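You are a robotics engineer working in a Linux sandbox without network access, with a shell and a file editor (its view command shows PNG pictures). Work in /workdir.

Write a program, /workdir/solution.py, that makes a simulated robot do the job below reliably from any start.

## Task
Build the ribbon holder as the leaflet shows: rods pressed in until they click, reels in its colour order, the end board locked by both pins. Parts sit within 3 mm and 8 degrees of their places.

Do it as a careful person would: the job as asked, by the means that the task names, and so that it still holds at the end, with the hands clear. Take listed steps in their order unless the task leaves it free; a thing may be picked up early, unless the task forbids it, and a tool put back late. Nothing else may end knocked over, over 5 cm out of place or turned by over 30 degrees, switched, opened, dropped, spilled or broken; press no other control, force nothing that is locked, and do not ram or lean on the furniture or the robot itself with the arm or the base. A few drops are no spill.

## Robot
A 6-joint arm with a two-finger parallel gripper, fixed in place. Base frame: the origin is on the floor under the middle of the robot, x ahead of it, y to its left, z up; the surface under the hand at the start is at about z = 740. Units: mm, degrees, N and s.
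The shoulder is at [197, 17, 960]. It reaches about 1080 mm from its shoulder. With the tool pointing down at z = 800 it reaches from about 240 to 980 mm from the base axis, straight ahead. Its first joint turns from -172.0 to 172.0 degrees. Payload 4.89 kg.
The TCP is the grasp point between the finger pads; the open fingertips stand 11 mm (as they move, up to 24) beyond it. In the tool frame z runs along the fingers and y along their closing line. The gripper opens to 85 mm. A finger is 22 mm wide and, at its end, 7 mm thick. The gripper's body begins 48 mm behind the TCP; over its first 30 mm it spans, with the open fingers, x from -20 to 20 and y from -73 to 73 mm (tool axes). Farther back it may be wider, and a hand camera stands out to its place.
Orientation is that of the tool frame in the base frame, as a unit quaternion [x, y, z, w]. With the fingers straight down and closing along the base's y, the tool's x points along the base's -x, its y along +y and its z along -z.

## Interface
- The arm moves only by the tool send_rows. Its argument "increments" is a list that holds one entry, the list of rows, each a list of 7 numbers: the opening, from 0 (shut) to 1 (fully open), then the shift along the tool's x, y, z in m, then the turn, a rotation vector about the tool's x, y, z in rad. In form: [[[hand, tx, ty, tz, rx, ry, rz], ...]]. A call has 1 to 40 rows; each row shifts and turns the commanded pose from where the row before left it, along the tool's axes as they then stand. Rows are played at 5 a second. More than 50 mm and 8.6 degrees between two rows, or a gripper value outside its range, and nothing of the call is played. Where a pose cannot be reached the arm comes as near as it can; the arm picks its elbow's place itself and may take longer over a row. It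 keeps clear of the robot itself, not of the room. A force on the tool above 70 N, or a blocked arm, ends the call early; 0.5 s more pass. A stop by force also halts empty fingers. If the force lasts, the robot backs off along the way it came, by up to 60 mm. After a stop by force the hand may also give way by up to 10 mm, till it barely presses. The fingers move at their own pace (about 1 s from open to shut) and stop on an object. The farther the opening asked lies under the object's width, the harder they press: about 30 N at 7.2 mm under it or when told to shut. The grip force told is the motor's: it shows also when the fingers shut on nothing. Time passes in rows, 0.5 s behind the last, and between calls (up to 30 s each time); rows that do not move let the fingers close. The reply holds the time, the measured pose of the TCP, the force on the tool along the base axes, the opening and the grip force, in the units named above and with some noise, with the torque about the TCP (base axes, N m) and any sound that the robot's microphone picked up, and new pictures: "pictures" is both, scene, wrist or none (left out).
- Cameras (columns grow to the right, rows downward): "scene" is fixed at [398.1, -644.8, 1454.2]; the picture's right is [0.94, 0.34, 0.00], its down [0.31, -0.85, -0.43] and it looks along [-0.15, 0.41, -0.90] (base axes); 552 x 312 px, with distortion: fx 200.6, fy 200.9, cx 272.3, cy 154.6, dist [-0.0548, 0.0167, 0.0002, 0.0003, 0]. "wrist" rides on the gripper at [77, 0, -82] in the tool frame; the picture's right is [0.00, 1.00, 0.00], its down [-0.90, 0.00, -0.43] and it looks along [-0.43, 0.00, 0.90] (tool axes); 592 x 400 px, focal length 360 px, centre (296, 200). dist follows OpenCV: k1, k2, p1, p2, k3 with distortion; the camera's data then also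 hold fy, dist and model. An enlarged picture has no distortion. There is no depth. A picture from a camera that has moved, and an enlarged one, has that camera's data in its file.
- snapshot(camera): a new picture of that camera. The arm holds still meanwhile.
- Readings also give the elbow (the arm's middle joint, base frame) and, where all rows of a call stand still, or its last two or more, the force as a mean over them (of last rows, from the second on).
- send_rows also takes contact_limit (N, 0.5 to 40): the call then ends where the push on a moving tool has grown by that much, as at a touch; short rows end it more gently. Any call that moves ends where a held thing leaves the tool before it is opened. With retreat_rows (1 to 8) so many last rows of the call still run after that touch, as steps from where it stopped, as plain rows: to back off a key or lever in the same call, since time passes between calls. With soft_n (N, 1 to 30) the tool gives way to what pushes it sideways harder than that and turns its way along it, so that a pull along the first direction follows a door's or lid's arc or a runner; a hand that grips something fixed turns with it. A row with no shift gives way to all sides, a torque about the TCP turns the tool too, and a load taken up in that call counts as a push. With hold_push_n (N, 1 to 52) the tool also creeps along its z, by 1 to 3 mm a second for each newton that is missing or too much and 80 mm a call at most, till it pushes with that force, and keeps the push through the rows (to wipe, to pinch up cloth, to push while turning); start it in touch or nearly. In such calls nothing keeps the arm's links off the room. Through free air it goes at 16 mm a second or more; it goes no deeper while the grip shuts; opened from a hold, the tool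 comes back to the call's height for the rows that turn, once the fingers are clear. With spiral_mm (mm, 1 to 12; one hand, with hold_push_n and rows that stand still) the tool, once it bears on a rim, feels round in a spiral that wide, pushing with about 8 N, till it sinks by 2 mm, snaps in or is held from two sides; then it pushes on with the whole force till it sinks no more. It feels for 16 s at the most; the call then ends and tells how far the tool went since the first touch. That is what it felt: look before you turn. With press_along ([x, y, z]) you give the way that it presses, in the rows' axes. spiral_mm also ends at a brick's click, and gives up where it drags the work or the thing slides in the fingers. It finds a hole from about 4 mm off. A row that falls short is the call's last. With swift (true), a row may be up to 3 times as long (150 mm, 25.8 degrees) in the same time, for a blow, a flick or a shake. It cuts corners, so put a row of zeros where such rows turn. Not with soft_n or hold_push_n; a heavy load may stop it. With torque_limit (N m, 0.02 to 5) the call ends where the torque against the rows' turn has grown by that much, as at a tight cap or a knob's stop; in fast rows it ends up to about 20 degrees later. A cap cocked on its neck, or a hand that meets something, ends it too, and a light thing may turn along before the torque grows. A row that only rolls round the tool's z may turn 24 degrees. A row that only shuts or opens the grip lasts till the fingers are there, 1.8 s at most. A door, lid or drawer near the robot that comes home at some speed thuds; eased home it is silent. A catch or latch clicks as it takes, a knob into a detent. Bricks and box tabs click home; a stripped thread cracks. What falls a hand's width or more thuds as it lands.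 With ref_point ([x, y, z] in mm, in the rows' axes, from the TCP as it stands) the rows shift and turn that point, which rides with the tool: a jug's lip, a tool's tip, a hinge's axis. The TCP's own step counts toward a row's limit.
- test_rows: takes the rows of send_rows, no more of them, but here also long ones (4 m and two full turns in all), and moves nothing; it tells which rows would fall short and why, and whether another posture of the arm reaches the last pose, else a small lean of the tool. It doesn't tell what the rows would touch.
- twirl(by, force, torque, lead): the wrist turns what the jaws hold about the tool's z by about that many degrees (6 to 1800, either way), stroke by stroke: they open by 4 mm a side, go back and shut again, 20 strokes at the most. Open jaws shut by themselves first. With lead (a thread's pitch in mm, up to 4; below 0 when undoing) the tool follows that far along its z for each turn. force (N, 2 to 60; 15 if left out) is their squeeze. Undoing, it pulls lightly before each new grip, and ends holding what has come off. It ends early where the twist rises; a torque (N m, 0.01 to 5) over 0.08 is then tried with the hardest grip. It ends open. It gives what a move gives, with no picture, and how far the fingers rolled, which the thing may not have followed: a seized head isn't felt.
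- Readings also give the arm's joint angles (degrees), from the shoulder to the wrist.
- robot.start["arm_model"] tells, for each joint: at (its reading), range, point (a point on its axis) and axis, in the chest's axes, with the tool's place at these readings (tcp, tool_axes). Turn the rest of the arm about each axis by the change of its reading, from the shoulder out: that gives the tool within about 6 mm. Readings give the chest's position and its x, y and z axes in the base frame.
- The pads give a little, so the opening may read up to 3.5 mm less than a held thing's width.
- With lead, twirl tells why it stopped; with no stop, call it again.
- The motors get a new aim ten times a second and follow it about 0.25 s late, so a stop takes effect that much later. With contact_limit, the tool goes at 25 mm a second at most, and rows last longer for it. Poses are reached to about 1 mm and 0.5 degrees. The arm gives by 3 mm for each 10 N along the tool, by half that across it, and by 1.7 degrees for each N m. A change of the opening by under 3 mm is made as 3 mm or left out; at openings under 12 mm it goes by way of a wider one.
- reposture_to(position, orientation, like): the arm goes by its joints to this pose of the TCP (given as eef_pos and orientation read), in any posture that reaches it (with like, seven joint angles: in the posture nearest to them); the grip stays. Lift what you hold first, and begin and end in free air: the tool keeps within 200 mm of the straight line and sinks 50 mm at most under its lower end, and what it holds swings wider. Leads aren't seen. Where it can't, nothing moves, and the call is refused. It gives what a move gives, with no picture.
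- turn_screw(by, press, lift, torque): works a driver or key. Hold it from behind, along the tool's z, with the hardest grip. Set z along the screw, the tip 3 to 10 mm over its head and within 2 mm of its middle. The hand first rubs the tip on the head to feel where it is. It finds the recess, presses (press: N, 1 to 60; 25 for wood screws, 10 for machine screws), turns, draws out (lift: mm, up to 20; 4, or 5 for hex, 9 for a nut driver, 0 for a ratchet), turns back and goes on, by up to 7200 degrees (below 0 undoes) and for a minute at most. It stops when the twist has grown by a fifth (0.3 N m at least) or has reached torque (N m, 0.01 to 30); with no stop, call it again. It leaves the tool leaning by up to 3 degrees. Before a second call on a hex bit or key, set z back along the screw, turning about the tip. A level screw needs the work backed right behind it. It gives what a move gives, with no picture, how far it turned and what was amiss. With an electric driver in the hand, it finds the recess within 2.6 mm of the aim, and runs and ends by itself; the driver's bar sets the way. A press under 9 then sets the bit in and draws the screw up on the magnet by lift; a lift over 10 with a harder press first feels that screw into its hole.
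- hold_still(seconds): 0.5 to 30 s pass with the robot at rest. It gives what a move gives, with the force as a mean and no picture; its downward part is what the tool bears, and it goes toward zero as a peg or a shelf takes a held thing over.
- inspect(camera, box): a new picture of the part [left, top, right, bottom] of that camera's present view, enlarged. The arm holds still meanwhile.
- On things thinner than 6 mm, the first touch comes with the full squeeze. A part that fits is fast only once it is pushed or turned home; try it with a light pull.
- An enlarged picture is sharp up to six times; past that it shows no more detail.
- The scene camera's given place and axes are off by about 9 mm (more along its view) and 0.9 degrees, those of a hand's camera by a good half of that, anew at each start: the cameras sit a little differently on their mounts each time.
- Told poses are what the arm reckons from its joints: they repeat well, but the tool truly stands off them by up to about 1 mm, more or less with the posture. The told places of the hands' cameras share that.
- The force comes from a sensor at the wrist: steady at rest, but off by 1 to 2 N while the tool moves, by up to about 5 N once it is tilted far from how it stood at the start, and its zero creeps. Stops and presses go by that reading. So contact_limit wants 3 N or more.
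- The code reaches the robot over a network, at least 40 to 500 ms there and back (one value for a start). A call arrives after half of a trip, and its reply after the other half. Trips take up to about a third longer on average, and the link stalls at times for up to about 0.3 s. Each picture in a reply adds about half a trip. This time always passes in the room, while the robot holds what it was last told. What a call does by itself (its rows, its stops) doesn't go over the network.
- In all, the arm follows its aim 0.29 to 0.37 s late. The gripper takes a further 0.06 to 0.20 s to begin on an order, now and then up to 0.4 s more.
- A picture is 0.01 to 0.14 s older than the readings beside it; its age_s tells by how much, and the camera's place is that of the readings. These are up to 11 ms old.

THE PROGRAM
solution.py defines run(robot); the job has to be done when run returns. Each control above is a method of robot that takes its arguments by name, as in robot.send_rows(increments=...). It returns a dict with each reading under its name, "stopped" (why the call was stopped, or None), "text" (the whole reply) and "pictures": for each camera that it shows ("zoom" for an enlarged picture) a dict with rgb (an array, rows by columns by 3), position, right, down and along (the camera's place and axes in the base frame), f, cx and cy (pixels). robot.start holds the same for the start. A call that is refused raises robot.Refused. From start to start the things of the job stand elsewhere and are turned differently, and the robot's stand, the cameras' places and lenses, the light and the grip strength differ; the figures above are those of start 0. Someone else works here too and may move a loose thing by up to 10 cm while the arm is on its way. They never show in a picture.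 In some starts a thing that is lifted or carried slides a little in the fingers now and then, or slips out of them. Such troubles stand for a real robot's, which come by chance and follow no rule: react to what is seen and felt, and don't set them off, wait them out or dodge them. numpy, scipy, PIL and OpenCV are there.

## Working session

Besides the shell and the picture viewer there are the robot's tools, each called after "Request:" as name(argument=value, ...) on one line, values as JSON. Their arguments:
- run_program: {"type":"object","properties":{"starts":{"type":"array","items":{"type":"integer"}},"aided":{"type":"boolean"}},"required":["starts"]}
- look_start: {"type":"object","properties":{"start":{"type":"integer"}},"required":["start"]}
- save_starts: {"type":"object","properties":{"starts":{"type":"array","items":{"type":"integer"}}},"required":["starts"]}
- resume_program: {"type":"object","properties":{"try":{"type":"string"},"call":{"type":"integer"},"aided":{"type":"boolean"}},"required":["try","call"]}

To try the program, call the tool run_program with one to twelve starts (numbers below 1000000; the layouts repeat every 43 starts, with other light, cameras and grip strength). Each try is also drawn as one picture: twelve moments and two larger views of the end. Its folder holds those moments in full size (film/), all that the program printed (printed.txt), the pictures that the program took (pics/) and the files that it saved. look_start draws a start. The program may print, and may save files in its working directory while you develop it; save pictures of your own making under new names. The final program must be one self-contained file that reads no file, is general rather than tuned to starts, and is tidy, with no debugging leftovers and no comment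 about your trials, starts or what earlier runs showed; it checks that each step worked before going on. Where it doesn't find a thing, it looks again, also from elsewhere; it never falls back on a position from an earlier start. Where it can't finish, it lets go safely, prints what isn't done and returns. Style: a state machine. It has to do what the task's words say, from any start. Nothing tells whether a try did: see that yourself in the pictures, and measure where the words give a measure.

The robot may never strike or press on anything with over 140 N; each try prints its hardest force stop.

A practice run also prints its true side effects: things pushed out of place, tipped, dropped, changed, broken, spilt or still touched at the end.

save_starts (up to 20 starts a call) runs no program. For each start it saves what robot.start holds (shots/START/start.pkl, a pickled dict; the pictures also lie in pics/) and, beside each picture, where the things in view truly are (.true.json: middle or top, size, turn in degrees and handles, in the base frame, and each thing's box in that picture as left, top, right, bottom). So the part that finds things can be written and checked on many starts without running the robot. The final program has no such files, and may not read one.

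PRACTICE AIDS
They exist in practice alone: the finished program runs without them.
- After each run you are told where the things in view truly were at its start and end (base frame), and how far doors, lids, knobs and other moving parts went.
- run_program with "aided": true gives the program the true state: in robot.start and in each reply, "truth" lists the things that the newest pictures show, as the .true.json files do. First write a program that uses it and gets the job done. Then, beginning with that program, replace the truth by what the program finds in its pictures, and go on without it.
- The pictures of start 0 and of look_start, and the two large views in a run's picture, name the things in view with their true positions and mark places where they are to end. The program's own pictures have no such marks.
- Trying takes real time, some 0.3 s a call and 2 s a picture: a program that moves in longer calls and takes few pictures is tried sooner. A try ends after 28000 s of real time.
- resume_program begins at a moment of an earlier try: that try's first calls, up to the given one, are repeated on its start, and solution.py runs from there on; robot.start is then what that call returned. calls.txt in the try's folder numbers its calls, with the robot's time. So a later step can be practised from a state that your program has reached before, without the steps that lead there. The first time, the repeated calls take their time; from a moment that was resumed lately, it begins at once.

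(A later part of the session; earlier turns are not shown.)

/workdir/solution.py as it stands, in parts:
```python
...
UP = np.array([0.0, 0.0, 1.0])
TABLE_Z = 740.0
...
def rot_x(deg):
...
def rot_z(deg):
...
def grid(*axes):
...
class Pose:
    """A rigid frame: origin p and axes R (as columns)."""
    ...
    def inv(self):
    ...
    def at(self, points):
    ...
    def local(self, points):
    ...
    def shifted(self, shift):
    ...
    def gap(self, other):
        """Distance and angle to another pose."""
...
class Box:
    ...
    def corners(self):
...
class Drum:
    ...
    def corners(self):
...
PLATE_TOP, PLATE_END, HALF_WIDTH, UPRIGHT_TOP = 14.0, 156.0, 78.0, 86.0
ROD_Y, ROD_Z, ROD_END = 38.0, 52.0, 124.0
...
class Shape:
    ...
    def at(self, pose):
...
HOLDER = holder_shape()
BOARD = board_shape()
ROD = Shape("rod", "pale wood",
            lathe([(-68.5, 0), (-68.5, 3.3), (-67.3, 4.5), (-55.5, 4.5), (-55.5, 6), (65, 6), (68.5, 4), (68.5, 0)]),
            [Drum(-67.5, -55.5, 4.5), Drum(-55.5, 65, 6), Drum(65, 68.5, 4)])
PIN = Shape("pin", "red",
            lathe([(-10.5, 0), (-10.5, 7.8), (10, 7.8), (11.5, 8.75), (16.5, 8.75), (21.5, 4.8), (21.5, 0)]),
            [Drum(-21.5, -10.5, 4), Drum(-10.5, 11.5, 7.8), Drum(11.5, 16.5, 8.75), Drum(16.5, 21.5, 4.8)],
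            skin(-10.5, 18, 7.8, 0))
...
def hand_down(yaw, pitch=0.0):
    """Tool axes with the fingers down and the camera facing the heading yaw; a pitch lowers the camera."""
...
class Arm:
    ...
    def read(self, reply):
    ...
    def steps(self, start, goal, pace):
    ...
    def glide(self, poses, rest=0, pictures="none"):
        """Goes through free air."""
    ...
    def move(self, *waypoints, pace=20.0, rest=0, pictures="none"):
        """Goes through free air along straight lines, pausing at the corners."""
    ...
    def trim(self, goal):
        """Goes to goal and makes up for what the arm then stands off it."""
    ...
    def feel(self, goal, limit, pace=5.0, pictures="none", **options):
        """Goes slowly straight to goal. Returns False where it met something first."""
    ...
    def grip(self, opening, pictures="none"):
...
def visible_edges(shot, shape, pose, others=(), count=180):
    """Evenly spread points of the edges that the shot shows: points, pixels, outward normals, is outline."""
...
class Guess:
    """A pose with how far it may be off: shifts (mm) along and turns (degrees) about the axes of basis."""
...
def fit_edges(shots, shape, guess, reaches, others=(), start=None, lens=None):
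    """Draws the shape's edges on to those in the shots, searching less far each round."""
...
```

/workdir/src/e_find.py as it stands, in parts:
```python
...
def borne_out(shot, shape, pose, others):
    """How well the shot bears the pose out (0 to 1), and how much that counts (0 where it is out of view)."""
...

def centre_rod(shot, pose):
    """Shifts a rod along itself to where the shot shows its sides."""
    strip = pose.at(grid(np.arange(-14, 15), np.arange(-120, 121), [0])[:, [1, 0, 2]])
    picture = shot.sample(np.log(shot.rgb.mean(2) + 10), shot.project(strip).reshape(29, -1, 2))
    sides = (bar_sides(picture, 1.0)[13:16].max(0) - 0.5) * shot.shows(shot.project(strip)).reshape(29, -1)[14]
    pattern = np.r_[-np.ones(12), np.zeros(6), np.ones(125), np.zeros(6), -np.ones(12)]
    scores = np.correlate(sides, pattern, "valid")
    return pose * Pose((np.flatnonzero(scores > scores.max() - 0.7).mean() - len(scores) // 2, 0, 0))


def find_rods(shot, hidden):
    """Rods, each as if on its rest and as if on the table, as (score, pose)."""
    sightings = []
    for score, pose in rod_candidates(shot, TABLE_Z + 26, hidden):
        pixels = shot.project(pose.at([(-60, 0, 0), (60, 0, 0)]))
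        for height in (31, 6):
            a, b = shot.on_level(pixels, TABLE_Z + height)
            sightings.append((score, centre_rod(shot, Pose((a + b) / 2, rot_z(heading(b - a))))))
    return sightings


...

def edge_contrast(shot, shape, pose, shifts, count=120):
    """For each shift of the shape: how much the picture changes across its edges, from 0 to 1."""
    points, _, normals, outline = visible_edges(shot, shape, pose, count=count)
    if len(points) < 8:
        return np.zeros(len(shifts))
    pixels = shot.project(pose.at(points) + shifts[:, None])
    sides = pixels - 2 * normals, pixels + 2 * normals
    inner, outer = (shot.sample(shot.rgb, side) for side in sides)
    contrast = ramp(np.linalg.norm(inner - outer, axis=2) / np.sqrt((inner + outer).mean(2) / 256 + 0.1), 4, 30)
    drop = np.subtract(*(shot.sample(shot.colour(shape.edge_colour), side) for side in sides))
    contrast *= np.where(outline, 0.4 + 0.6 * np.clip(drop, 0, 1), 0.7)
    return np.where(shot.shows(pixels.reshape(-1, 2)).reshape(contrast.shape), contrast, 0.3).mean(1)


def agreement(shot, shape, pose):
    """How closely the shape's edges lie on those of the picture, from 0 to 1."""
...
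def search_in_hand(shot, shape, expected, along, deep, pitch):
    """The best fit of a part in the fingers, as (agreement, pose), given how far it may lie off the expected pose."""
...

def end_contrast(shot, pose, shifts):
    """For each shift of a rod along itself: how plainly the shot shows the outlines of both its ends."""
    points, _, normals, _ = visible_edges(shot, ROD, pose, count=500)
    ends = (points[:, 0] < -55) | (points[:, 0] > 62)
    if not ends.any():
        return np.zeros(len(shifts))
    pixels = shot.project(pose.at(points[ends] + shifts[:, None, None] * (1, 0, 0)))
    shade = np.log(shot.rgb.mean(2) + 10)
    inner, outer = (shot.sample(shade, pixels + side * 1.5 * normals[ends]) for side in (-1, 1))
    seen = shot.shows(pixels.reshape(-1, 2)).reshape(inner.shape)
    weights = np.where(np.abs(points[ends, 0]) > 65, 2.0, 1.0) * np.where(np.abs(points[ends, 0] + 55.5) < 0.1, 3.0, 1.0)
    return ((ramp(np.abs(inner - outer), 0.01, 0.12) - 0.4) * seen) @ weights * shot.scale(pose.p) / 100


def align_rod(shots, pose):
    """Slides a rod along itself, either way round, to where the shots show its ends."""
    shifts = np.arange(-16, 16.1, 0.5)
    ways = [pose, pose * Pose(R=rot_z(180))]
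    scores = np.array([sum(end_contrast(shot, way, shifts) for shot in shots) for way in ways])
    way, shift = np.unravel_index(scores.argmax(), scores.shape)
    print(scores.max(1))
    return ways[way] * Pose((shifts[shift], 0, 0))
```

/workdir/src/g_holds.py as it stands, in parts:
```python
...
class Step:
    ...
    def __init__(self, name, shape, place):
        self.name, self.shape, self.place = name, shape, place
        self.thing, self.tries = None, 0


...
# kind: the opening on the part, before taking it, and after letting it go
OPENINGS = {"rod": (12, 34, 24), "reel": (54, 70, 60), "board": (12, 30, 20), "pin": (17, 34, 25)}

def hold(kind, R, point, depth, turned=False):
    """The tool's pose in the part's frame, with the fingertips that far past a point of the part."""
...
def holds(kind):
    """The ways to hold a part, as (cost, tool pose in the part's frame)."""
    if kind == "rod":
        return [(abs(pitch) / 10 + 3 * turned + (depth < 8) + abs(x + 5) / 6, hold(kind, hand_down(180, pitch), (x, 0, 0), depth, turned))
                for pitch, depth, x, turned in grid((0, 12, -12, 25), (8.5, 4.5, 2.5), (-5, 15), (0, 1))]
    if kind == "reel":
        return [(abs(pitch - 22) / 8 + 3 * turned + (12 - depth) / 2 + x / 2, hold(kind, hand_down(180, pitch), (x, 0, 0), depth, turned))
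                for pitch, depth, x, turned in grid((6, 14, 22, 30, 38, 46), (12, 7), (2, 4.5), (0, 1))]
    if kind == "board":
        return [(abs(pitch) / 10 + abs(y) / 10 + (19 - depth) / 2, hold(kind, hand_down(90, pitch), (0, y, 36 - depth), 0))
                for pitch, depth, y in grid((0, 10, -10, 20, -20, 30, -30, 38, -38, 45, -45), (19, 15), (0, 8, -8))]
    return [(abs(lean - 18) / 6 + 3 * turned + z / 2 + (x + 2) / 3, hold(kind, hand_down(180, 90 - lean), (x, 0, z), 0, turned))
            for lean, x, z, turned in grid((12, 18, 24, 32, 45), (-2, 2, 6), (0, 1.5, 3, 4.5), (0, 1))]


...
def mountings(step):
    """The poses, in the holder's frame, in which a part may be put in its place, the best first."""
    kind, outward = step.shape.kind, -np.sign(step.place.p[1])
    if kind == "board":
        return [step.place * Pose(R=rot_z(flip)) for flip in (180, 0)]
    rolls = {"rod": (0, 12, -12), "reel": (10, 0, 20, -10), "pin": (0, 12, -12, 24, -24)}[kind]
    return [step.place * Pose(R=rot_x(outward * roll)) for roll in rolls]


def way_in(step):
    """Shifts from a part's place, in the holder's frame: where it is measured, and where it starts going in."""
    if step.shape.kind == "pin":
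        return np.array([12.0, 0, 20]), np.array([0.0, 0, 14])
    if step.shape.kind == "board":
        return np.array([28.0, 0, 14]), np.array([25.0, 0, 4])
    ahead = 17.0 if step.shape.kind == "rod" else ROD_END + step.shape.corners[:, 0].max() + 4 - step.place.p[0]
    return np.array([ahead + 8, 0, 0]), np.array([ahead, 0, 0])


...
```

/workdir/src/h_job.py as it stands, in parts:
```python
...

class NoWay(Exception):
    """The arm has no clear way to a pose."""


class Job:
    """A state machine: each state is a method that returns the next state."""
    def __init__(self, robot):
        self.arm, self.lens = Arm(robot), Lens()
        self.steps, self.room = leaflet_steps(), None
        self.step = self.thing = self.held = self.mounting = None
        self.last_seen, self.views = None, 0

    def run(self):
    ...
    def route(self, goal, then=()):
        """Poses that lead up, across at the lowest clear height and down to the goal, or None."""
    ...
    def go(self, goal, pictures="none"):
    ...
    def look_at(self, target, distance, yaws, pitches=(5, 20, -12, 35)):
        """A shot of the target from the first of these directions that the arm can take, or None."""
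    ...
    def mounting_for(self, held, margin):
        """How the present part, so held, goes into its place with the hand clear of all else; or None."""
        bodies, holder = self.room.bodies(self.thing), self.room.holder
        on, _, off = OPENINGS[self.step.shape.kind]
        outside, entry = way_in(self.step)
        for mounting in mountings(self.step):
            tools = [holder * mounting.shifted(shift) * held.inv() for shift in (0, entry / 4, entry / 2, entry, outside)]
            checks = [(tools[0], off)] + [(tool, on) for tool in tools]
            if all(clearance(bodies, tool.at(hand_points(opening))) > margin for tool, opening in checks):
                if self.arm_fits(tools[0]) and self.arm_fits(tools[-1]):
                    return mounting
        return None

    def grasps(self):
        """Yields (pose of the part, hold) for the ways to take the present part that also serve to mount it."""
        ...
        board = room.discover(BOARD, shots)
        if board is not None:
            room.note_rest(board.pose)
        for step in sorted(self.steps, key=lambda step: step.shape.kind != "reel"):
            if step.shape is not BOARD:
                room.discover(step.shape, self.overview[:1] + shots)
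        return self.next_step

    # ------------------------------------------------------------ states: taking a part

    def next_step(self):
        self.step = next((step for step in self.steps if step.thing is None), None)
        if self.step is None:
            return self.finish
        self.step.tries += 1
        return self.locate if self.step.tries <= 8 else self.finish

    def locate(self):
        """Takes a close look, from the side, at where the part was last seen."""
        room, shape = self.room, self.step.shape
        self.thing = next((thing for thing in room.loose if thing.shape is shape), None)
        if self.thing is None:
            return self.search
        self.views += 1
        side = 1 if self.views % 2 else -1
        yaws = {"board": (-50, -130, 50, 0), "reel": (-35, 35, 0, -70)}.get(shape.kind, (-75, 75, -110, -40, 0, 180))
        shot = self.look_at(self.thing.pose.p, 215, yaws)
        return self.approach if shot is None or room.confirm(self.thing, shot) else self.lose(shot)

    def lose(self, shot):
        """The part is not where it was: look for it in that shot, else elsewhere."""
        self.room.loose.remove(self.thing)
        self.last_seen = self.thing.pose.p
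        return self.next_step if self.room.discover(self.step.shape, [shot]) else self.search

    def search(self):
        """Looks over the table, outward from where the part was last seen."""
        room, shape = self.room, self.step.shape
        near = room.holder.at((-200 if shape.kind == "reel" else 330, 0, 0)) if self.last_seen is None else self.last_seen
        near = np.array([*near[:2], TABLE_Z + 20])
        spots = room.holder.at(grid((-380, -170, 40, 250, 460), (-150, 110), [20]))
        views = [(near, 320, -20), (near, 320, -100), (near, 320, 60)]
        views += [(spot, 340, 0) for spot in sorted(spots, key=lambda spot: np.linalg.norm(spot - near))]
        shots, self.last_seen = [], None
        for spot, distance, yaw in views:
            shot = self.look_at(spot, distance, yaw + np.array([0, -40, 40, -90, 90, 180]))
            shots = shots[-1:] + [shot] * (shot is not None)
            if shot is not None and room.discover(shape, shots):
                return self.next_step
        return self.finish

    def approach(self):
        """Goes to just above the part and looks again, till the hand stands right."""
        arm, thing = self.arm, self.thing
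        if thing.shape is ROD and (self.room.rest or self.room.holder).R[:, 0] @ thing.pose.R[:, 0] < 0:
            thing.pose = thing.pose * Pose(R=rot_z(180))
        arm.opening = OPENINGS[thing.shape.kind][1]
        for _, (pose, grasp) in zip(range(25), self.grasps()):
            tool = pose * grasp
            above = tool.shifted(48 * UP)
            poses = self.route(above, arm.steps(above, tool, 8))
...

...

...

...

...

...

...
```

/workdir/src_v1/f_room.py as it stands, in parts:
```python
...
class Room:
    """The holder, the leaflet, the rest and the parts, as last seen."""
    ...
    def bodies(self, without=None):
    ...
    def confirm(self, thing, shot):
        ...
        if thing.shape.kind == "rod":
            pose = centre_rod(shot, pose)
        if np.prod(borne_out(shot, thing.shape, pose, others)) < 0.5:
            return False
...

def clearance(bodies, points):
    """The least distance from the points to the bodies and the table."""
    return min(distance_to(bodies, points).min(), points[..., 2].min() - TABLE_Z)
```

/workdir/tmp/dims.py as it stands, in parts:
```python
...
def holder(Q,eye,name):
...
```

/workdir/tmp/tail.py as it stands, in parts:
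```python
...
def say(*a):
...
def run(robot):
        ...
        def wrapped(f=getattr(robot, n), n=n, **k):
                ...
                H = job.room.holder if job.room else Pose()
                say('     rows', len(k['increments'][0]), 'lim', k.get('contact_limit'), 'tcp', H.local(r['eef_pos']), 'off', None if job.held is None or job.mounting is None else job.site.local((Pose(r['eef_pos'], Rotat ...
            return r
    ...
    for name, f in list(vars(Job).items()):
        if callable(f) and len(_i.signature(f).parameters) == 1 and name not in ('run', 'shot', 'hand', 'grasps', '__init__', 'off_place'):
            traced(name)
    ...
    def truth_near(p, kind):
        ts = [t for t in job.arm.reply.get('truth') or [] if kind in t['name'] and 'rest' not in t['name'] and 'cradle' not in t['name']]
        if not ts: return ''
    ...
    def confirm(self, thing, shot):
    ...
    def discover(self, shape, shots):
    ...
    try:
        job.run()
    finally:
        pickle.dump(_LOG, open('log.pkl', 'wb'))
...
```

```bash
cd /workdir; python3 - <<'E'
p='src/e_find.py'; s=open(p).read()
# rods: ends by outline
a=s.index("def centre_rod"); b=s.index("def find_rods")
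c=s.index("def end_contrast")
ends=s[c:]; s=s[:c].rstrip()+"\n"
ends=ends.replace("    print(scores.max(1))\n","").replace('''    scores = np.array([sum(end_contrast(shot, way, shifts) for shot in shots) for way in ways])
''','''    scores = np.array([sum(end_contrast(shot, way, shifts) for shot in shots) for way in ways]) + [[trust], [0]]
''').replace("def align_rod(shots, pose):","def align_rod(shots, pose, trust=0.0):").replace("to where the shots show its ends.","to where the shots show its ends; trust favours the given way.")
s=s[:b]+ends+"\n\n"+s[b:]
s=s.replace("def edge_contrast","\n# ---------------------------------------------------------------- finding a part in the fingers\n\ndef edge_contrast").replace("\n\n\n\n#","\n\n\n#")
s+='''

def find_in_hand(shot, shape, expected):
    """How a part lies in the fingers, as (agreement, pose): much as it was taken, unless it has plainly slid."""
    taken = search_in_hand(shot, shape, expected, 4 if shape is ROD else 2, 0.7, 0.6)
    others = [search_in_hand(shot, shape, expected, 5, 4, 8)]
    if shape is ROD:
        others.append(search_in_hand(shot, shape, expected * Pose(R=rot_z(180)), 5, 1, 2))
    other = max(others, key=lambda fit: fit[0])
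    return other if other[0] > taken[0] + 0.04 else taken
'''
open(p,'w').write(s)

p='src/f_room.py'; s=open(p).read()
s=s.replace('''            pose = centre_rod(shot, pose)
''','''            pose = align_rod(shots, pose, 0.3 * (self.rest or self.holder).R[:, 0] @ pose.R[:, 0])
''')
open(p,'w').write(s)

p='src/g_holds.py'; s=open(p).read()
s=s.replace("        self.thing, self.tries = None, 0\n","""        self.inward = -UP if shape is PIN else np.array([-1.0, 0, 0])
        self.done, self.clicked, self.tries = False, False, 0
""")
s=s.replace("abs(x + 5) / 6","abs(x - 1) / 6").replace("(8.5, 4.5, 2.5), (-5, 15), (0, 1))","(8.5, 4.5, 2.5), (1, -12, 15), (0, 1))")
s=s.replace('''    return [step.place * Pose(R=rot_x(outward * roll)) for roll in rolls]
''','''    shortfalls = (0, 3, 7, 12) if kind == "reel" else (0,)
    return [step.place * Pose((short, 0, 0), rot_x(outward * roll)) for short in shortfalls for roll in rolls]
''')
s=s.replace('''def way_in(step):
    """Shifts from a part's place, in the holder's frame: where it is measured, and where it starts going in."""
    if step.shape.kind == "pin":
        return np.array([12.0, 0, 20]), np.array([0.0, 0, 14])
    if step.shape.kind == "board":
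        return np.array([28.0, 0, 14]), np.array([25.0, 0, 4])
    ahead = 17.0 if step.shape.kind == "rod" else ROD_END + step.shape.corners[:, 0].max() + 4 - step.place.p[0]
    return np.array([ahead + 8, 0, 0]), np.array([ahead, 0, 0])
''','''def way_in(shape, mounting):
    """Shifts from a part's place, in the holder's frame: where it is measured, and where it starts going in."""
    if shape is PIN:
        return np.array([12.0, 0, 22]), np.array([0.0, 0, 16])
    if shape is BOARD:
        return np.array([58.0, 0, 38]), np.array([26.0, 0, 7])
    ahead = 18.0 if shape is ROD else ROD_END + shape.corners[:, 0].max() + 4 - mounting.p[0]
    return np.array([ahead + 8, 0, 0]), np.array([ahead, 0, 0])


def pusher(step):
    """The pose, in the holder's frame, in which the shut fingers touch a part that is in its place."""
    x, y, z = step.place.p
    reach = step.shape.corners[:, 0].max()
    if step.shape is PIN:
        tip = (x + 4, y, z + reach + 0.5)
    else:
        tip = (x + reach + 11, y, {"rod": z - 6, "reel": z + 11, "board": z - 4}[step.shape.kind])
    return hold("shut", hand_down(180, 8), np.array(tip), 0)
''')
s=s.replace('"pin": (17, 34, 25)}','"pin": (17, 34, 25), "shut": (0, 0, 0)}')
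open(p,'w').write(s)

p='src/h_job.py'; s=open(p).read()
a=s.index("    # ------------------------------------------------------------ states: taking a part")
s=s[:a]+'''    # ------------------------------------------------------------ states: taking a part

    def next_step(self):
        self.step = next((step for step in self.steps if not step.done), None)
        if self.step is None:
            return self.finish
        self.step.tries += 1
        return self.locate if self.step.tries <= MOST_TRIES else self.finish

    def locate(self):
        """Takes a close look, from the side, at where the part was last seen."""
        room, shape = self.room, self.step.shape
        self.thing = next((thing for thing in room.loose if thing.shape is shape), None)
        if self.thing is None:
            return self.search
        yaws = {"board": (-50, -130, 50, 0), "reel": (-35, 35, 0, -70)}.get(shape.kind, (-75, 75, -110, -40, 0, 180))
        shot = self.look_at(self.thing.pose.p, 215, yaws)
        return self.approach if shot is None or room.confirm(self.thing, shot) else self.lose(shot)

    def lose(self, shot):
        """The part is not where it was: look for it in that shot, else elsewhere."""
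        self.room.loose.remove(self.thing)
        self.last_seen = self.thing.pose.p
        return self.next_step if self.room.discover(self.step.shape, [shot]) else self.search

    def search(self):
        """Looks over the table, outward from where the part was last seen."""
        room, shape = self.room, self.step.shape
        near = room.holder.at((-200 if shape.kind == "reel" else 330, 0, 0)) if self.last_seen is None else self.last_seen
        near = np.array([*near[:2], TABLE_Z + 20])
        spots = room.holder.at(grid((-380, -170, 40, 250, 460), (-150, 110), [20]))
        views = [(near, 320, -20), (near, 320, -100), (near, 320, 60)]
        views += [(spot, 340, 0) for spot in sorted(spots, key=lambda spot: np.linalg.norm(spot - near))]
        shots, self.last_seen = [], None
        for spot, distance, yaw in views:
            shot = self.look_at(spot, distance, yaw + np.array([0, -40, 40, -90, 90, 180]))
            shots = shots[-1:] + [shot] * (shot is not None)
            if shot is not None and room.discover(shape, shots):
                return self.next_step
        return self.finish

    def approach(self):
        """Goes to just above the part and looks again, till the hand stands right."""
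        arm, thing = self.arm, self.thing
        arm.opening = OPENINGS[thing.shape.kind][1]
        for _, (pose, grasp) in zip(range(25), self.grasps()):
            above = (pose * grasp).shifted(48 * UP)
            poses = self.route(above, arm.steps(above, pose * grasp, 8))
            if poses is not None:
                break
        else:
            return self.finish
        thing.pose, self.grasp = pose, grasp
        for _ in range(3):
            arm.glide(poses, 1, "wrist")
            shot = self.shot()
            if not self.room.confirm(thing, shot):
                return self.lose(shot)
            above = (thing.pose * grasp).shifted(48 * UP)
            distance, angle = above.gap(arm.pose)
            if distance < 5 and angle < 20:
                return self.take
            if distance > 25 or angle > 20:
                break
            poses = arm.steps(arm.aim, above, 10)
        return self.next_step

    def take(self):
        arm, thing = self.arm, self.thing
        on, wide, _ = OPENINGS[thing.shape.kind]
        tool = thing.pose * self.grasp
        above = tool.shifted(42 * UP)
        arm.move(above)
        if arm.feel(tool, 5) or arm.pose.gap(tool)[0] < 2.5:
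            arm.grip(0)
            if abs(arm.width - on) < 3.5:
                off = arm.pose.local(tool.p) * (1, 0, 1)
                self.room.loose.remove(thing)
                self.held, arm.held_width, self.jams = self.grasp.inv().shifted(off), arm.width, 0
                arm.move(arm.aim.shifted(22 * UP), pace=8)
                return self.carry
            arm.grip(wide)
        arm.move(above)
        return self.next_step

    def put_down(self):
        """Sets the held part down, to take it anew: a rod or the board on the plate, others where they were."""
        arm, room, thing = self.arm, self.room, self.thing
        place = thing.pose
        if thing.shape is ROD:
            place = room.holder * Pose((80, self.step.place.p[1], PLATE_TOP + 6))
        elif thing.shape is BOARD:
            place = room.holder * Pose((140, 0, PLATE_TOP + 36))
        tools = [place * Pose(R=rot_z(flip)) * self.held.inv() for flip in (0, 180)[:1 + (thing.shape is not PIN)]]
        for tool in sorted(tools, key=lambda tool: tool.gap(arm.pose)[1]):
            poses = self.route(tool.shifted(20 * UP))
            if poses is not None:
                arm.glide(poses, 1)
                arm.feel(tool.shifted(-6 * UP), 4, 1.5)
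                self.release()
                room.loose.insert(0, thing)
                return self.next_step
        return self.finish

    def release(self):
        """Opens the fingers a little and draws them off the part."""
        arm = self.arm
        arm.move(arm.pose)
        self.thing.pose, self.thing.shots, self.held = arm.pose * self.held, [], None
        arm.grip(OPENINGS[self.thing.shape.kind][2])
        arm.move(arm.aim * Pose((0, 0, -45)), pace=10)

    # ------------------------------------------------------------ states: mounting it

    def tool_at(self, shift):
        """The tool pose that has the held part at that shift from its place."""
        return self.site * self.mounting.shifted(np.array(shift, float)) * self.held.inv()

    def off_place(self):
        """The held part's present shift from its place."""
        return self.site.local((self.arm.pose * self.held).p) - self.mounting.p

    def measure(self, shot):
        """Finds in one shot how the part lies in the fingers, and the holder behind it. Returns the agreement."""
        shape, tool = self.thing.shape, shot.tool
        share, pose = find_in_hand(shot, shape, tool * self.held)
        self.held = tool.inv() * pose
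        others = [thing.body for thing in self.room.mounted] + [shape.at(pose)]
        guess = Guess(self.room.holder, (0.7, 0.7, 0.5), (0.05, 0.05, 0.15))
        self.site = fit_edges([shot], HOLDER, guess, (4, 3, 2), others)
        return share

    def carry(self):
        """Brings the part before its place and measures it there, till the two agree."""
        shape, self.site = self.step.shape, self.room.holder
        for _ in range(3):
            self.mounting = self.mounting_for(self.held, 1.2) or self.mounting_for(self.held, 0.0)
            if self.mounting is None:
                break
            outside, entry = way_in(shape, self.mounting)
            self.go(self.tool_at(outside), "wrist")
            if self.measure(self.shot()) < 0.35:
                break
            distance, angle = self.tool_at(outside).gap(self.arm.pose)
            if distance < 4 and angle < 3:
                self.arm.trim(self.tool_at(entry))
                return getattr(self, "fit_" + shape.kind)
        return self.put_down

    def fit_rod(self):
        arm = self.arm
        arm.feel(self.tool_at((6, 0, 0)), 11, 3)
        if self.off_place()[0] > 10:
            return self.back_off
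        self.step.clicked = "snap" in arm.heard
        arm.feel(self.tool_at((-6, 0, 0)), 24, 3)
        self.step.clicked |= "snap" in arm.heard
        return self.let_go

    def fit_reel(self):
        self.arm.feel(self.tool_at((0, 0, 0)), 8)
        return self.back_off if self.off_place()[0] > 5 else self.let_go

    def fit_board(self):
        """Stands the board on the plate and grips it anew, which sets it level, then slides it over the rods."""
        arm = self.arm
        ahead = way_in(BOARD, self.mounting)[1][0]
        if arm.feel(self.tool_at((ahead, 0, -7)), 4, 1):
            return self.back_off
        arm.grip(OPENINGS["board"][0] + 5)
        arm.grip(0)
        arm.held_width = arm.width
        self.held = arm.pose.inv() * self.site * self.mounting.shifted(self.off_place() * (1, 1, 0))
        arm.trim(self.tool_at((ahead, 0, 0.4)))
        arm.feel(self.tool_at((0, 0, 0.4)), 10, 3)
        return self.back_off if self.off_place()[0] > 5 else self.let_go

    def fit_pin(self):
        arm = self.arm
        arm.feel(self.tool_at((0, 0, -5)), 8, 1.5)
        return self.back_off if self.off_place()[2] > 5 else self.let_go

    def back_off(self):
        """The part did not go in: draws it out again, to measure it again or to take it anew."""
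        self.jams += 1
        entry = way_in(self.step.shape, self.mounting)[1]
        self.arm.feel(self.tool_at(self.off_place() * (1 + self.step.inward) - self.step.inward * np.abs(entry)), 20)
        return self.carry if self.jams < 3 else self.put_down

    def let_go(self):
        self.release()
        return self.check

    def check(self):
        """Looks whether the part is in its place, and how far it stands out of it."""
        room, step = self.room, self.step
        for yaws in ((0, -30, 30), (-60, 60, -90)):
            shot = self.look_at(room.holder.at(step.place.p), 215, yaws)
            proud = None if shot is None else room.stands_proud(step, shot)
            if proud is not None:
                break
        else:
            self.last_seen = self.thing.pose.p
            return self.search
        self.proud = proud
        if proud > SLACK[step.shape.kind] or (step.shape is ROD and not step.clicked and not step.pressed):
            return self.press
        self.thing.pose, step.done = room.holder * step.place, True
        room.mounted.append(self.thing)
        return self.next_step

    def press(self):
        """Pushes the part the rest of its way with the shut fingers."""
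        arm, step = self.arm, self.step
        step.tries += 1
        if step.tries > MOST_TRIES:
            return self.finish
        arm.grip(0)
        home, inward = self.room.holder * pusher(step), self.room.holder.R @ step.inward
        before = home.shifted(-(self.proud + 8) * inward)
        self.go(before.shifted(45 * UP))
        arm.feel(before, 5)
        force, beyond = (38, 13) if step.shape is ROD else (10, 1)
        arm.feel(home.shifted(beyond * inward), force, 3)
        step.clicked, step.pressed = step.clicked or "snap" in arm.heard, True
        arm.move(before, before.shifted(45 * UP))
        return self.check

    # ------------------------------------------------------------ states: trouble, and the end

    def after_slip(self):
        """The part has left the fingers: it may have stayed on its way in, else it lies near."""
        arm, thing = self.arm, self.thing
        thing.pose, thing.shots, self.held = arm.pose * self.held, [], None
        self.last_seen = thing.pose.p
        arm.feel(arm.aim.shifted(45 * UP), 15)
        arm.grip(OPENINGS[thing.shape.kind][1])
        at_holder = np.linalg.norm(self.room.holder.local(thing.pose.p)[1:] - self.step.place.p[1:]) < 12
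        return self.check if at_holder else self.search

    def after_bump(self):
        """A move has failed: rises clear and tries the step again."""
        self.bumps += 1
        if self.room is None or self.step is None or self.bumps > 6:
            return self.finish
        self.arm.feel(self.arm.aim.shifted(40 * UP), 15)
        return self.next_step if self.held is None else self.carry if self.bumps % 2 else self.put_down

    def finish(self):
        """Leaves nothing in the hand, lifts it clear and tells how the job stands."""
        arm = self.arm
        if self.held is not None:
            arm.held_width = None
            arm.feel(Pose((*arm.aim.p[:2], TABLE_Z + 10), arm.aim.R), 4, 3)
            self.release()
        arm.feel(Pose((*arm.aim.p[:2], max(arm.aim.p[2], TABLE_Z + 200)), arm.aim.R), 10)
        missing = [step.name for step in self.steps if not step.done]
        print("Not done: " + ", ".join(missing) if missing else "The ribbon holder is built.")
        return None


def run(robot):
    Job(robot).run()
'''
s=s.replace('''        self.step = self.thing = self.held = self.mounting = None
        self.last_seen, self.views = None, 0
''','''        self.overview, self.last_seen = [], None
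        self.step = self.thing = self.grasp = self.held = self.mounting = self.site = None
        self.proud, self.jams, self.bumps = 0.0, 0, 0
''')
s=s.replace('''class NoWay(Exception):''','''MOST_TRIES = 8
# kind: how far a part may be seen to stand out of its place
SLACK = {"rod": 3.0, "reel": 8.0, "board": 1.8, "pin": 4.0}


class NoWay(Exception):''')
s=s.replace('''        outside, entry = way_in(self.step)
        for mounting in mountings(self.step):
''','''        for mounting in mountings(self.step):
            outside, entry = way_in(self.step.shape, mounting)
''')
open(p,'w').write(s)

p='src/g_holds.py'; s=open(p).read()
s=s.replace("self.done, self.clicked, self.tries = False, False, 0","self.done = self.clicked = self.pressed = False\n        self.tries = 0")
open(p,'w').write(s)

p='src/f_room.py'; s=open(p).read()
s=s.replace('''

def clearance(''','''
    def stands_proud(self, step, shot):
        """How far the shot shows a part short of its place along its way in, or None where it is not on that way."""
        shape, others, out = step.shape, self.bodies(), -self.holder.R @ step.inward
        place = (self.holder * step.place).shifted(-1.0 * UP * (shape.kind == "reel"))
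        length = ROD_END - step.place.p[0] + 8 if shape.kind == "reel" else 14
        shifts = np.arange(-3, length, 0.5)
        scores = edge_contrast(shot, shape, place, np.outer(shifts, out), others) - 0.001 * np.abs(shifts)
        guess = Guess(place.shifted(shifts[scores.argmax()] * out), 0.5 + 1.5 * np.abs(step.inward), (0.5, 0.5, 0.5), self.holder.R)
        pose = fit_edges([shot], shape, guess, (4, 3, 2), others)
        return float((pose.p - place.p) @ out) if np.prod(borne_out(shot, shape, pose, others)) > 0.45 else None


def clearance(''')
open(p,'w').write(s)
p='src/e_find.py'; s=open(p).read()
s=s.replace("def edge_contrast(shot, shape, pose, shifts, count=120):","def edge_contrast(shot, shape, pose, shifts, others=()):").replace("visible_edges(shot, shape, pose, count=count)","visible_edges(shot, shape, pose, others, 120)")
open(p,'w').write(s)

p='tmp/tail.py'; s=open(p).read()
s=s.replace("'__init__', 'off_place')","'__init__', 'off_place', 'release')")
s=s.replace("job.site.local((Pose(r['eef_pos'], Rotation.from_quat(r['orientation']).as_matrix()) * job.held).p) - job.step.place.p","job.site.local((Pose(r['eef_pos'], Rotation.from_quat(r['orientation']).as_matrix()) * job.held).p) - job.mounting.p")
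s=s.replace("    try:\n        job.run()","""    _sp = Room.stands_proud
    def sp(self, step, shot):
        r = _sp(self, step, shot)
        say('     proud', r if r is None else round(r, 1), truth_near(self.holder.at(step.place.p), step.shape.kind))
        return r
    Room.stands_proud = sp
    try:
        job.run()""")
s=s.replace("(r.get('stopped') or '')[:110]","(r.get('stopped') or '')[:70]")
s=s.replace("""        ts = [t for t in job.arm.reply.get('truth') or [] if kind in t['name'] and""","""        ts = [t for t in job.arm.reply.get('truth') or [] if kind in t['name'].split() and""")
open(p,'w').write(s)
E
./build.sh tmp/tail.py; python3 -m pyflakes solution.py 2>/dev/null | head
```

```text
(no output)
```

Request:
run_program(starts=[1,2,3,5,6,8], aided=true)

```text
start 1: the program ran to its end; ended at 535 s after 270 calls; force stops 0; side effects: none; picture: runs/019_start1/film.png
truly, at the start (base frame, mm): locking pin middle [197.0, -558.0, 761.0], turned 110.0 degrees; locking pin middle [96.0, -615.0, 761.0], turned -163.0 degrees; end board middle [114.0, -348.0, 791.0], turned 165.0 degrees; red ribbon reel middle [734.0, -447.0, 776.0], turned 70.0 degrees; yellow ribbon reel middle [654.0, -339.0, 776.0], turned 70.0 degrees; green ribbon reel middle [793.0, -461.0, 776.0], turned 70.0 degrees; blue ribbon reel middle [724.0, -355.0, 776.0], turned 70.0 degrees; purple ribbon reel middle [615.0, -421.0, 776.0], turned 70.0 degrees; orange ribbon reel middle [794.0, -371.0, 776.0], turned 70.0 degrees; pink ribbon reel middle [676.0, -435.0, 776.0], turned 70.0 degrees; holder rod middle [223.0, -320.0, 771.0], turned -17.0 degrees; holder rod middle [210.0, -371.0, 771.0], turned -17.0 degrees; reel cradle middle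 [714.0, -398.0, 748.0], turned 167.0 degrees; ribbon holder leaflet middle [535.0, -762.0, 873.0], turned -176.0 degrees; rod rest middle [184.0, -366.0, 755.0], turned 165.0 degrees
truly, at the end (base frame, mm): locking pin middle [372.0, -537.0, 764.0], turned 112.0 degrees; locking pin middle [372.0, -413.0, 764.0], turned -159.0 degrees; end board middle [388.0, -476.0, 790.0], turned 0.0 degrees; red ribbon reel middle [485.0, -437.0, 791.0], turned -89.0 degrees; yellow ribbon reel middle [460.0, -437.0, 791.0], turned 78.0 degrees; green ribbon reel middle [434.0, -437.0, 791.0], turned 68.0 degrees; blue ribbon reel middle [407.0, -437.0, 791.0], turned -89.0 degrees; purple ribbon reel middle [482.0, -513.0, 791.0], turned -74.0 degrees; orange ribbon reel middle [448.0, -513.0, 791.0], turned 85.0 degrees; pink ribbon reel middle [414.0, -513.0, 791.0], turned 90.0 degrees; holder rod middle [443.0, -437.0, 792.0], turned 77.0 degrees; holder rod middle [443.0, -513.0, 792.0], turned -81.0 degrees; rod rest middle [184.0, -366.0, 755.0], turned 165.0 degrees; ribbon holder leaflet middle [535.0, -762.0, 873.0], turned -176.0 degrees; reel cradle middle [714.0, -398.0, 748.0], turned 167.0 degrees
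The ribbon holder is built.

start 2: the program ran to its end; ended at 438 s after 250 calls; force stops 0; side effects: none; picture: runs/019_start2/film.png
truly, at the start (base frame, mm): locking pin middle [446.0, -584.0, 761.0], turned -28.0 degrees; locking pin middle [266.0, -624.0, 761.0], turned 95.0 degrees; end board middle [218.0, -484.0, 791.0], turned 176.0 degrees; red ribbon reel middle [889.0, -435.0, 776.0], turned 86.0 degrees; yellow ribbon reel middle [781.0, -354.0, 776.0], turned 86.0 degrees; green ribbon reel middle [948.0, -431.0, 776.0], turned 86.0 degrees; blue ribbon reel middle [853.0, -349.0, 776.0], turned 86.0 degrees; purple ribbon reel middle [767.0, -443.0, 776.0], turned 86.0 degrees; orange ribbon reel middle [924.0, -344.0, 776.0], turned 86.0 degrees; pink ribbon reel middle [830.0, -439.0, 776.0], turned 86.0 degrees; holder rod middle [320.0, -438.0, 771.0], turned -6.0 degrees; holder rod middle [316.0, -490.0, 771.0], turned -6.0 degrees
truly, at the end (base frame, mm): locking pin middle [522.0, -587.0, 764.0], turned -32.0 degrees; locking pin middle [522.0, -463.0, 764.0], turned 86.0 degrees; end board middle [538.0, -525.0, 790.0], turned 0.0 degrees; red ribbon reel middle [636.0, -487.0, 791.0], turned 87.0 degrees; yellow ribbon reel middle [610.0, -487.0, 791.0], turned 86.0 degrees; green ribbon reel middle [584.0, -487.0, 791.0], turned 86.0 degrees; blue ribbon reel middle [557.0, -487.0, 791.0], turned -88.0 degrees; purple ribbon reel middle [632.0, -563.0, 791.0], turned 84.0 degrees; orange ribbon reel middle [597.0, -563.0, 791.0], turned 90.0 degrees; pink ribbon reel middle [563.0, -563.0, 791.0], turned 84.0 degrees; holder rod middle [593.0, -563.0, 792.0], turned 83.0 degrees; holder rod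 middle [593.0, -487.0, 792.0], turned 86.0 degrees; rod rest middle [290.0, -490.0, 755.0], turned 176.0 degrees; ribbon holder leaflet middle [608.0, -820.0, 873.0], turned 167.0 degrees; reel cradle middle [856.0, -393.0, 748.0], turned -176.0 degrees
The ribbon holder is built.

start 3: the program ran to its end; ended at 511 s after 278 calls; force stops 0; side effects: none; picture: runs/019_start3/film.png
truly, at the start (base frame, mm): locking pin middle [326.0, -656.0, 761.0], turned -107.0 degrees; locking pin middle [247.0, -609.0, 761.0], turned 102.0 degrees; end board middle [102.0, -425.0, 791.0], turned -180.0 degrees; red ribbon reel middle [745.0, -513.0, 776.0], turned 51.0 degrees; yellow ribbon reel middle [704.0, -385.0, 776.0], turned 51.0 degrees; green ribbon reel middle [797.0, -544.0, 776.0], turned 51.0 degrees; blue ribbon reel middle [765.0, -422.0, 776.0], turned 51.0 degrees; purple ribbon reel middle [641.0, -450.0, 776.0], turned 51.0 degrees; orange ribbon reel middle [827.0, -460.0, 776.0], turned 51.0 degrees; pink ribbon reel middle [695.0, -483.0, 776.0], turned 51.0 degrees; holder rod middle [200.0, -370.0, 771.0], turned -2.0 degrees; holder rod middle [200.0, -422.0, 771.0], turned -2.0 degrees
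truly, at the end (base frame, mm): locking pin middle [422.0, -463.0, 764.0], turned -110.0 degrees; locking pin middle [422.0, -587.0, 764.0], turned 126.0 degrees; end board middle [438.0, -524.0, 790.0], turned -180.0 degrees; red ribbon reel middle [535.0, -487.0, 791.0], turned -32.0 degrees; yellow ribbon reel middle [509.0, -487.0, 791.0], turned -53.0 degrees; green ribbon reel middle [483.0, -487.0, 791.0], turned 10.0 degrees; blue ribbon reel middle [457.0, -487.0, 791.0], turned -60.0 degrees; purple ribbon reel middle [531.0, -563.0, 791.0], turned 90.0 degrees; orange ribbon reel middle [496.0, -563.0, 791.0], turned 85.0 degrees; pink ribbon reel middle [462.0, -563.0, 791.0], turned 89.0 degrees; holder rod middle [493.0, -563.0, 792.0], turned 75.0 degrees; holder rod middle [493.0, -487.0, 792.0], turned -15.0 degrees; rod rest middle [174.0, -424.0, 755.0], turned -180.0 degrees; reel cradle middle [742.0, -460.0, 748.0], turned 149.0 degrees; ribbon holder leaflet middle [598.0, -812.0, 873.0], turned -169.0 degrees
The ribbon holder is built.

start 5: the program ran to its end; ended at 447 s after 263 calls; force stops 0; side effects: none; picture: runs/019_start5/film.png
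truly, at the start (base frame, mm): locking pin middle [218.0, -572.0, 761.0], turned -103.0 degrees; locking pin middle [171.0, -457.0, 766.0], turned -178.0 degrees; end board middle [85.0, -402.0, 791.0], turned -178.0 degrees; red ribbon reel middle [802.0, -575.0, 776.0], turned 87.0 degrees; yellow ribbon reel middle [693.0, -496.0, 776.0], turned 87.0 degrees; green ribbon reel middle [862.0, -570.0, 776.0], turned 87.0 degrees; blue ribbon reel middle [764.0, -490.0, 776.0], turned 87.0 degrees; purple ribbon reel middle [680.0, -586.0, 776.0], turned 87.0 degrees; orange ribbon reel middle [836.0, -484.0, 776.0], turned 87.0 degrees; pink ribbon reel middle [743.0, -581.0, 776.0], turned 87.0 degrees; holder rod middle [182.0, -345.0, 771.0], turned 0.0 degrees; holder rod middle [183.0, -397.0, 771.0], turned 0.0 degrees
truly, at the end (base frame, mm): locking pin middle [422.0, -537.0, 764.0], turned -89.0 degrees; locking pin middle [422.0, -413.0, 764.0], turned -174.0 degrees; end board middle [438.0, -475.0, 790.0], turned 0.0 degrees; red ribbon reel middle [534.0, -437.0, 791.0], turned -90.0 degrees; yellow ribbon reel middle [506.0, -437.0, 791.0], turned -89.0 degrees; green ribbon reel middle [481.0, -437.0, 791.0], turned -90.0 degrees; blue ribbon reel middle [456.0, -437.0, 791.0], turned -83.0 degrees; purple ribbon reel middle [531.0, -513.0, 791.0], turned 84.0 degrees; orange ribbon reel middle [497.0, -513.0, 791.0], turned 90.0 degrees; pink ribbon reel middle [461.0, -513.0, 791.0], turned 84.0 degrees; holder rod middle [493.0, -513.0, 792.0], turned 83.0 degrees; holder rod middle [493.0, -437.0, 792.0], turned 86.0 degrees; rod rest middle [157.0, -399.0, 755.0], turned -178.0 degrees; ribbon holder leaflet middle [478.0, -801.0, 873.0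], turned 179.0 degrees; reel cradle middle [768.0, -534.0, 748.0], turned -175.0 degrees
The ribbon holder is built.

start 6: the program ran to its end; ended at 390 s after 234 calls; force stops 1, the hardest at 70 N; side effects: none; picture: runs/019_start6/film.png
truly, at the start (base frame, mm): locking pin middle [610.0, -231.0, 761.0], turned -42.0 degrees; locking pin middle [592.0, -282.0, 761.0], turned -174.0 degrees; end board middle [461.0, -403.0, 791.0], turned -86.0 degrees; red ribbon reel middle [665.0, 314.0, 776.0], turned 175.0 degrees; yellow ribbon reel middle [582.0, 208.0, 776.0], turned 175.0 degrees; green ribbon reel middle [662.0, 374.0, 776.0], turned 175.0 degrees; blue ribbon reel middle [579.0, 280.0, 776.0], turned 175.0 degrees; purple ribbon reel middle [671.0, 192.0, 776.0], turned 175.0 degrees; orange ribbon reel middle [575.0, 352.0, 776.0], turned 175.0 degrees; pink ribbon reel middle [668.0, 255.0, 776.0], turned 175.0 degrees; holder rod middle [400.0, -308.0, 771.0], turned 92.0 degrees; holder rod middle [452.0, -304.0, 771.0], turned 92.0 degrees; ribbon holder leaflet middle [818.0, -90.0, 873.0], turned -96.0 degrees; reel cradle middle [623.0, 282.0, 748.0], turned -87.0 degrees
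truly, at the end (base frame, mm): end board middle [461.0, -403.0, 791.0], turned -86.0 degrees; red ribbon reel middle [665.0, 314.0, 776.0], turned 175.0 degrees; yellow ribbon reel middle [582.0, 208.0, 776.0], turned 175.0 degrees; green ribbon reel middle [662.0, 374.0, 776.0], turned 175.0 degrees; blue ribbon reel middle [579.0, 280.0, 776.0], turned 175.0 degrees; purple ribbon reel middle [671.0, 192.0, 776.0], turned 175.0 degrees; orange ribbon reel middle [575.0, 352.0, 776.0], turned 175.0 degrees; pink ribbon reel middle [668.0, 255.0, 776.0], turned 175.0 degrees; holder rod middle [538.0, -31.0, 760.0], turned -180.0 degrees; holder rod middle [613.0, -6.0, 792.0], turned 0.0 degrees; ribbon holder leaflet middle [818.0, -90.0, 873.0], turned -96.0 degrees; rod rest middle [456.0, -331.0, 755.0], turned -86.0 degrees; reel cradle middle [623.0, 282.0, 748.0], turned -87.0 degrees
Not done: near rod, purple reel, orange reel, pink reel, red reel, yellow reel, green reel, blue reel, end board, far pin, near pin

start 8: the program ran to its end; ended at 445 s after 266 calls; force stops 0; side effects: none; picture: runs/019_start8/film.png
truly, at the start (base frame, mm): locking pin middle [550.0, -357.0, 766.0], turned -147.0 degrees; locking pin middle [509.0, -384.0, 766.0], turned -147.0 degrees; end board middle [407.0, -382.0, 791.0], turned -147.0 degrees; red ribbon reel middle [766.0, 86.0, 776.0], turned 118.0 degrees; yellow ribbon reel middle [632.0, 98.0, 776.0], turned 118.0 degrees; green ribbon reel middle [815.0, 122.0, 776.0], turned 118.0 degrees; blue ribbon reel middle [690.0, 140.0, 776.0], turned 118.0 degrees; purple ribbon reel middle [667.0, 15.0, 776.0], turned 118.0 degrees; orange ribbon reel middle [748.0, 182.0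, 776.0], turned 118.0 degrees; pink ribbon reel middle [718.0, 52.0, 776.0], turned 118.0 degrees; holder rod middle [459.0, -283.0, 771.0], turned 32.0 degrees; holder rod middle [488.0, -326.0, 771.0], turned 32.0 degrees; rod rest middle [467.0, -343.0, 755.0], turned -147.0 degrees; pom-pom packet middle [134.0, -495.0, 749.0], turned -57.0 degrees
truly, at the end (base frame, mm): locking pin middle [520.0, -135.0, 764.0], turned -132.0 degrees; locking pin middle [607.0, -223.0, 764.0], turned -171.0 degrees; end board middle [575.0, -168.0, 790.0], turned -135.0 degrees; red ribbon reel middle [617.0, -72.0, 791.0], turned 130.0 degrees; yellow ribbon reel middle [597.0, -92.0, 791.0], turned -45.0 degrees; green ribbon reel middle [579.0, -109.0, 791.0], turned -45.0 degrees; blue ribbon reel middle [561.0, -127.0, 791.0], turned -45.0 degrees; purple ribbon reel middle [668.0, -129.0, 791.0], turned 133.0 degrees; orange ribbon reel middle [643.0, -153.0, 791.0], turned 135.0 degrees; pink ribbon reel middle [618.0, -179.0, 791.0], turned 134.0 degrees; holder rod middle [587.0, -102.0, 792.0], turned 130.0 degrees; holder rod middle [641.0, -155.0, 792.0], turned 134.0 degrees; rod rest middle [467.0, -343.0, 755.0], turned -147.0 degrees; reel cradle middle [716.0, 104.0, 748.0], turned -144.0 degrees; ribbon holder leaflet middle [832.0, -339.0, 873.0], turned -129.0 degrees
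The ribbon holder is built.
```

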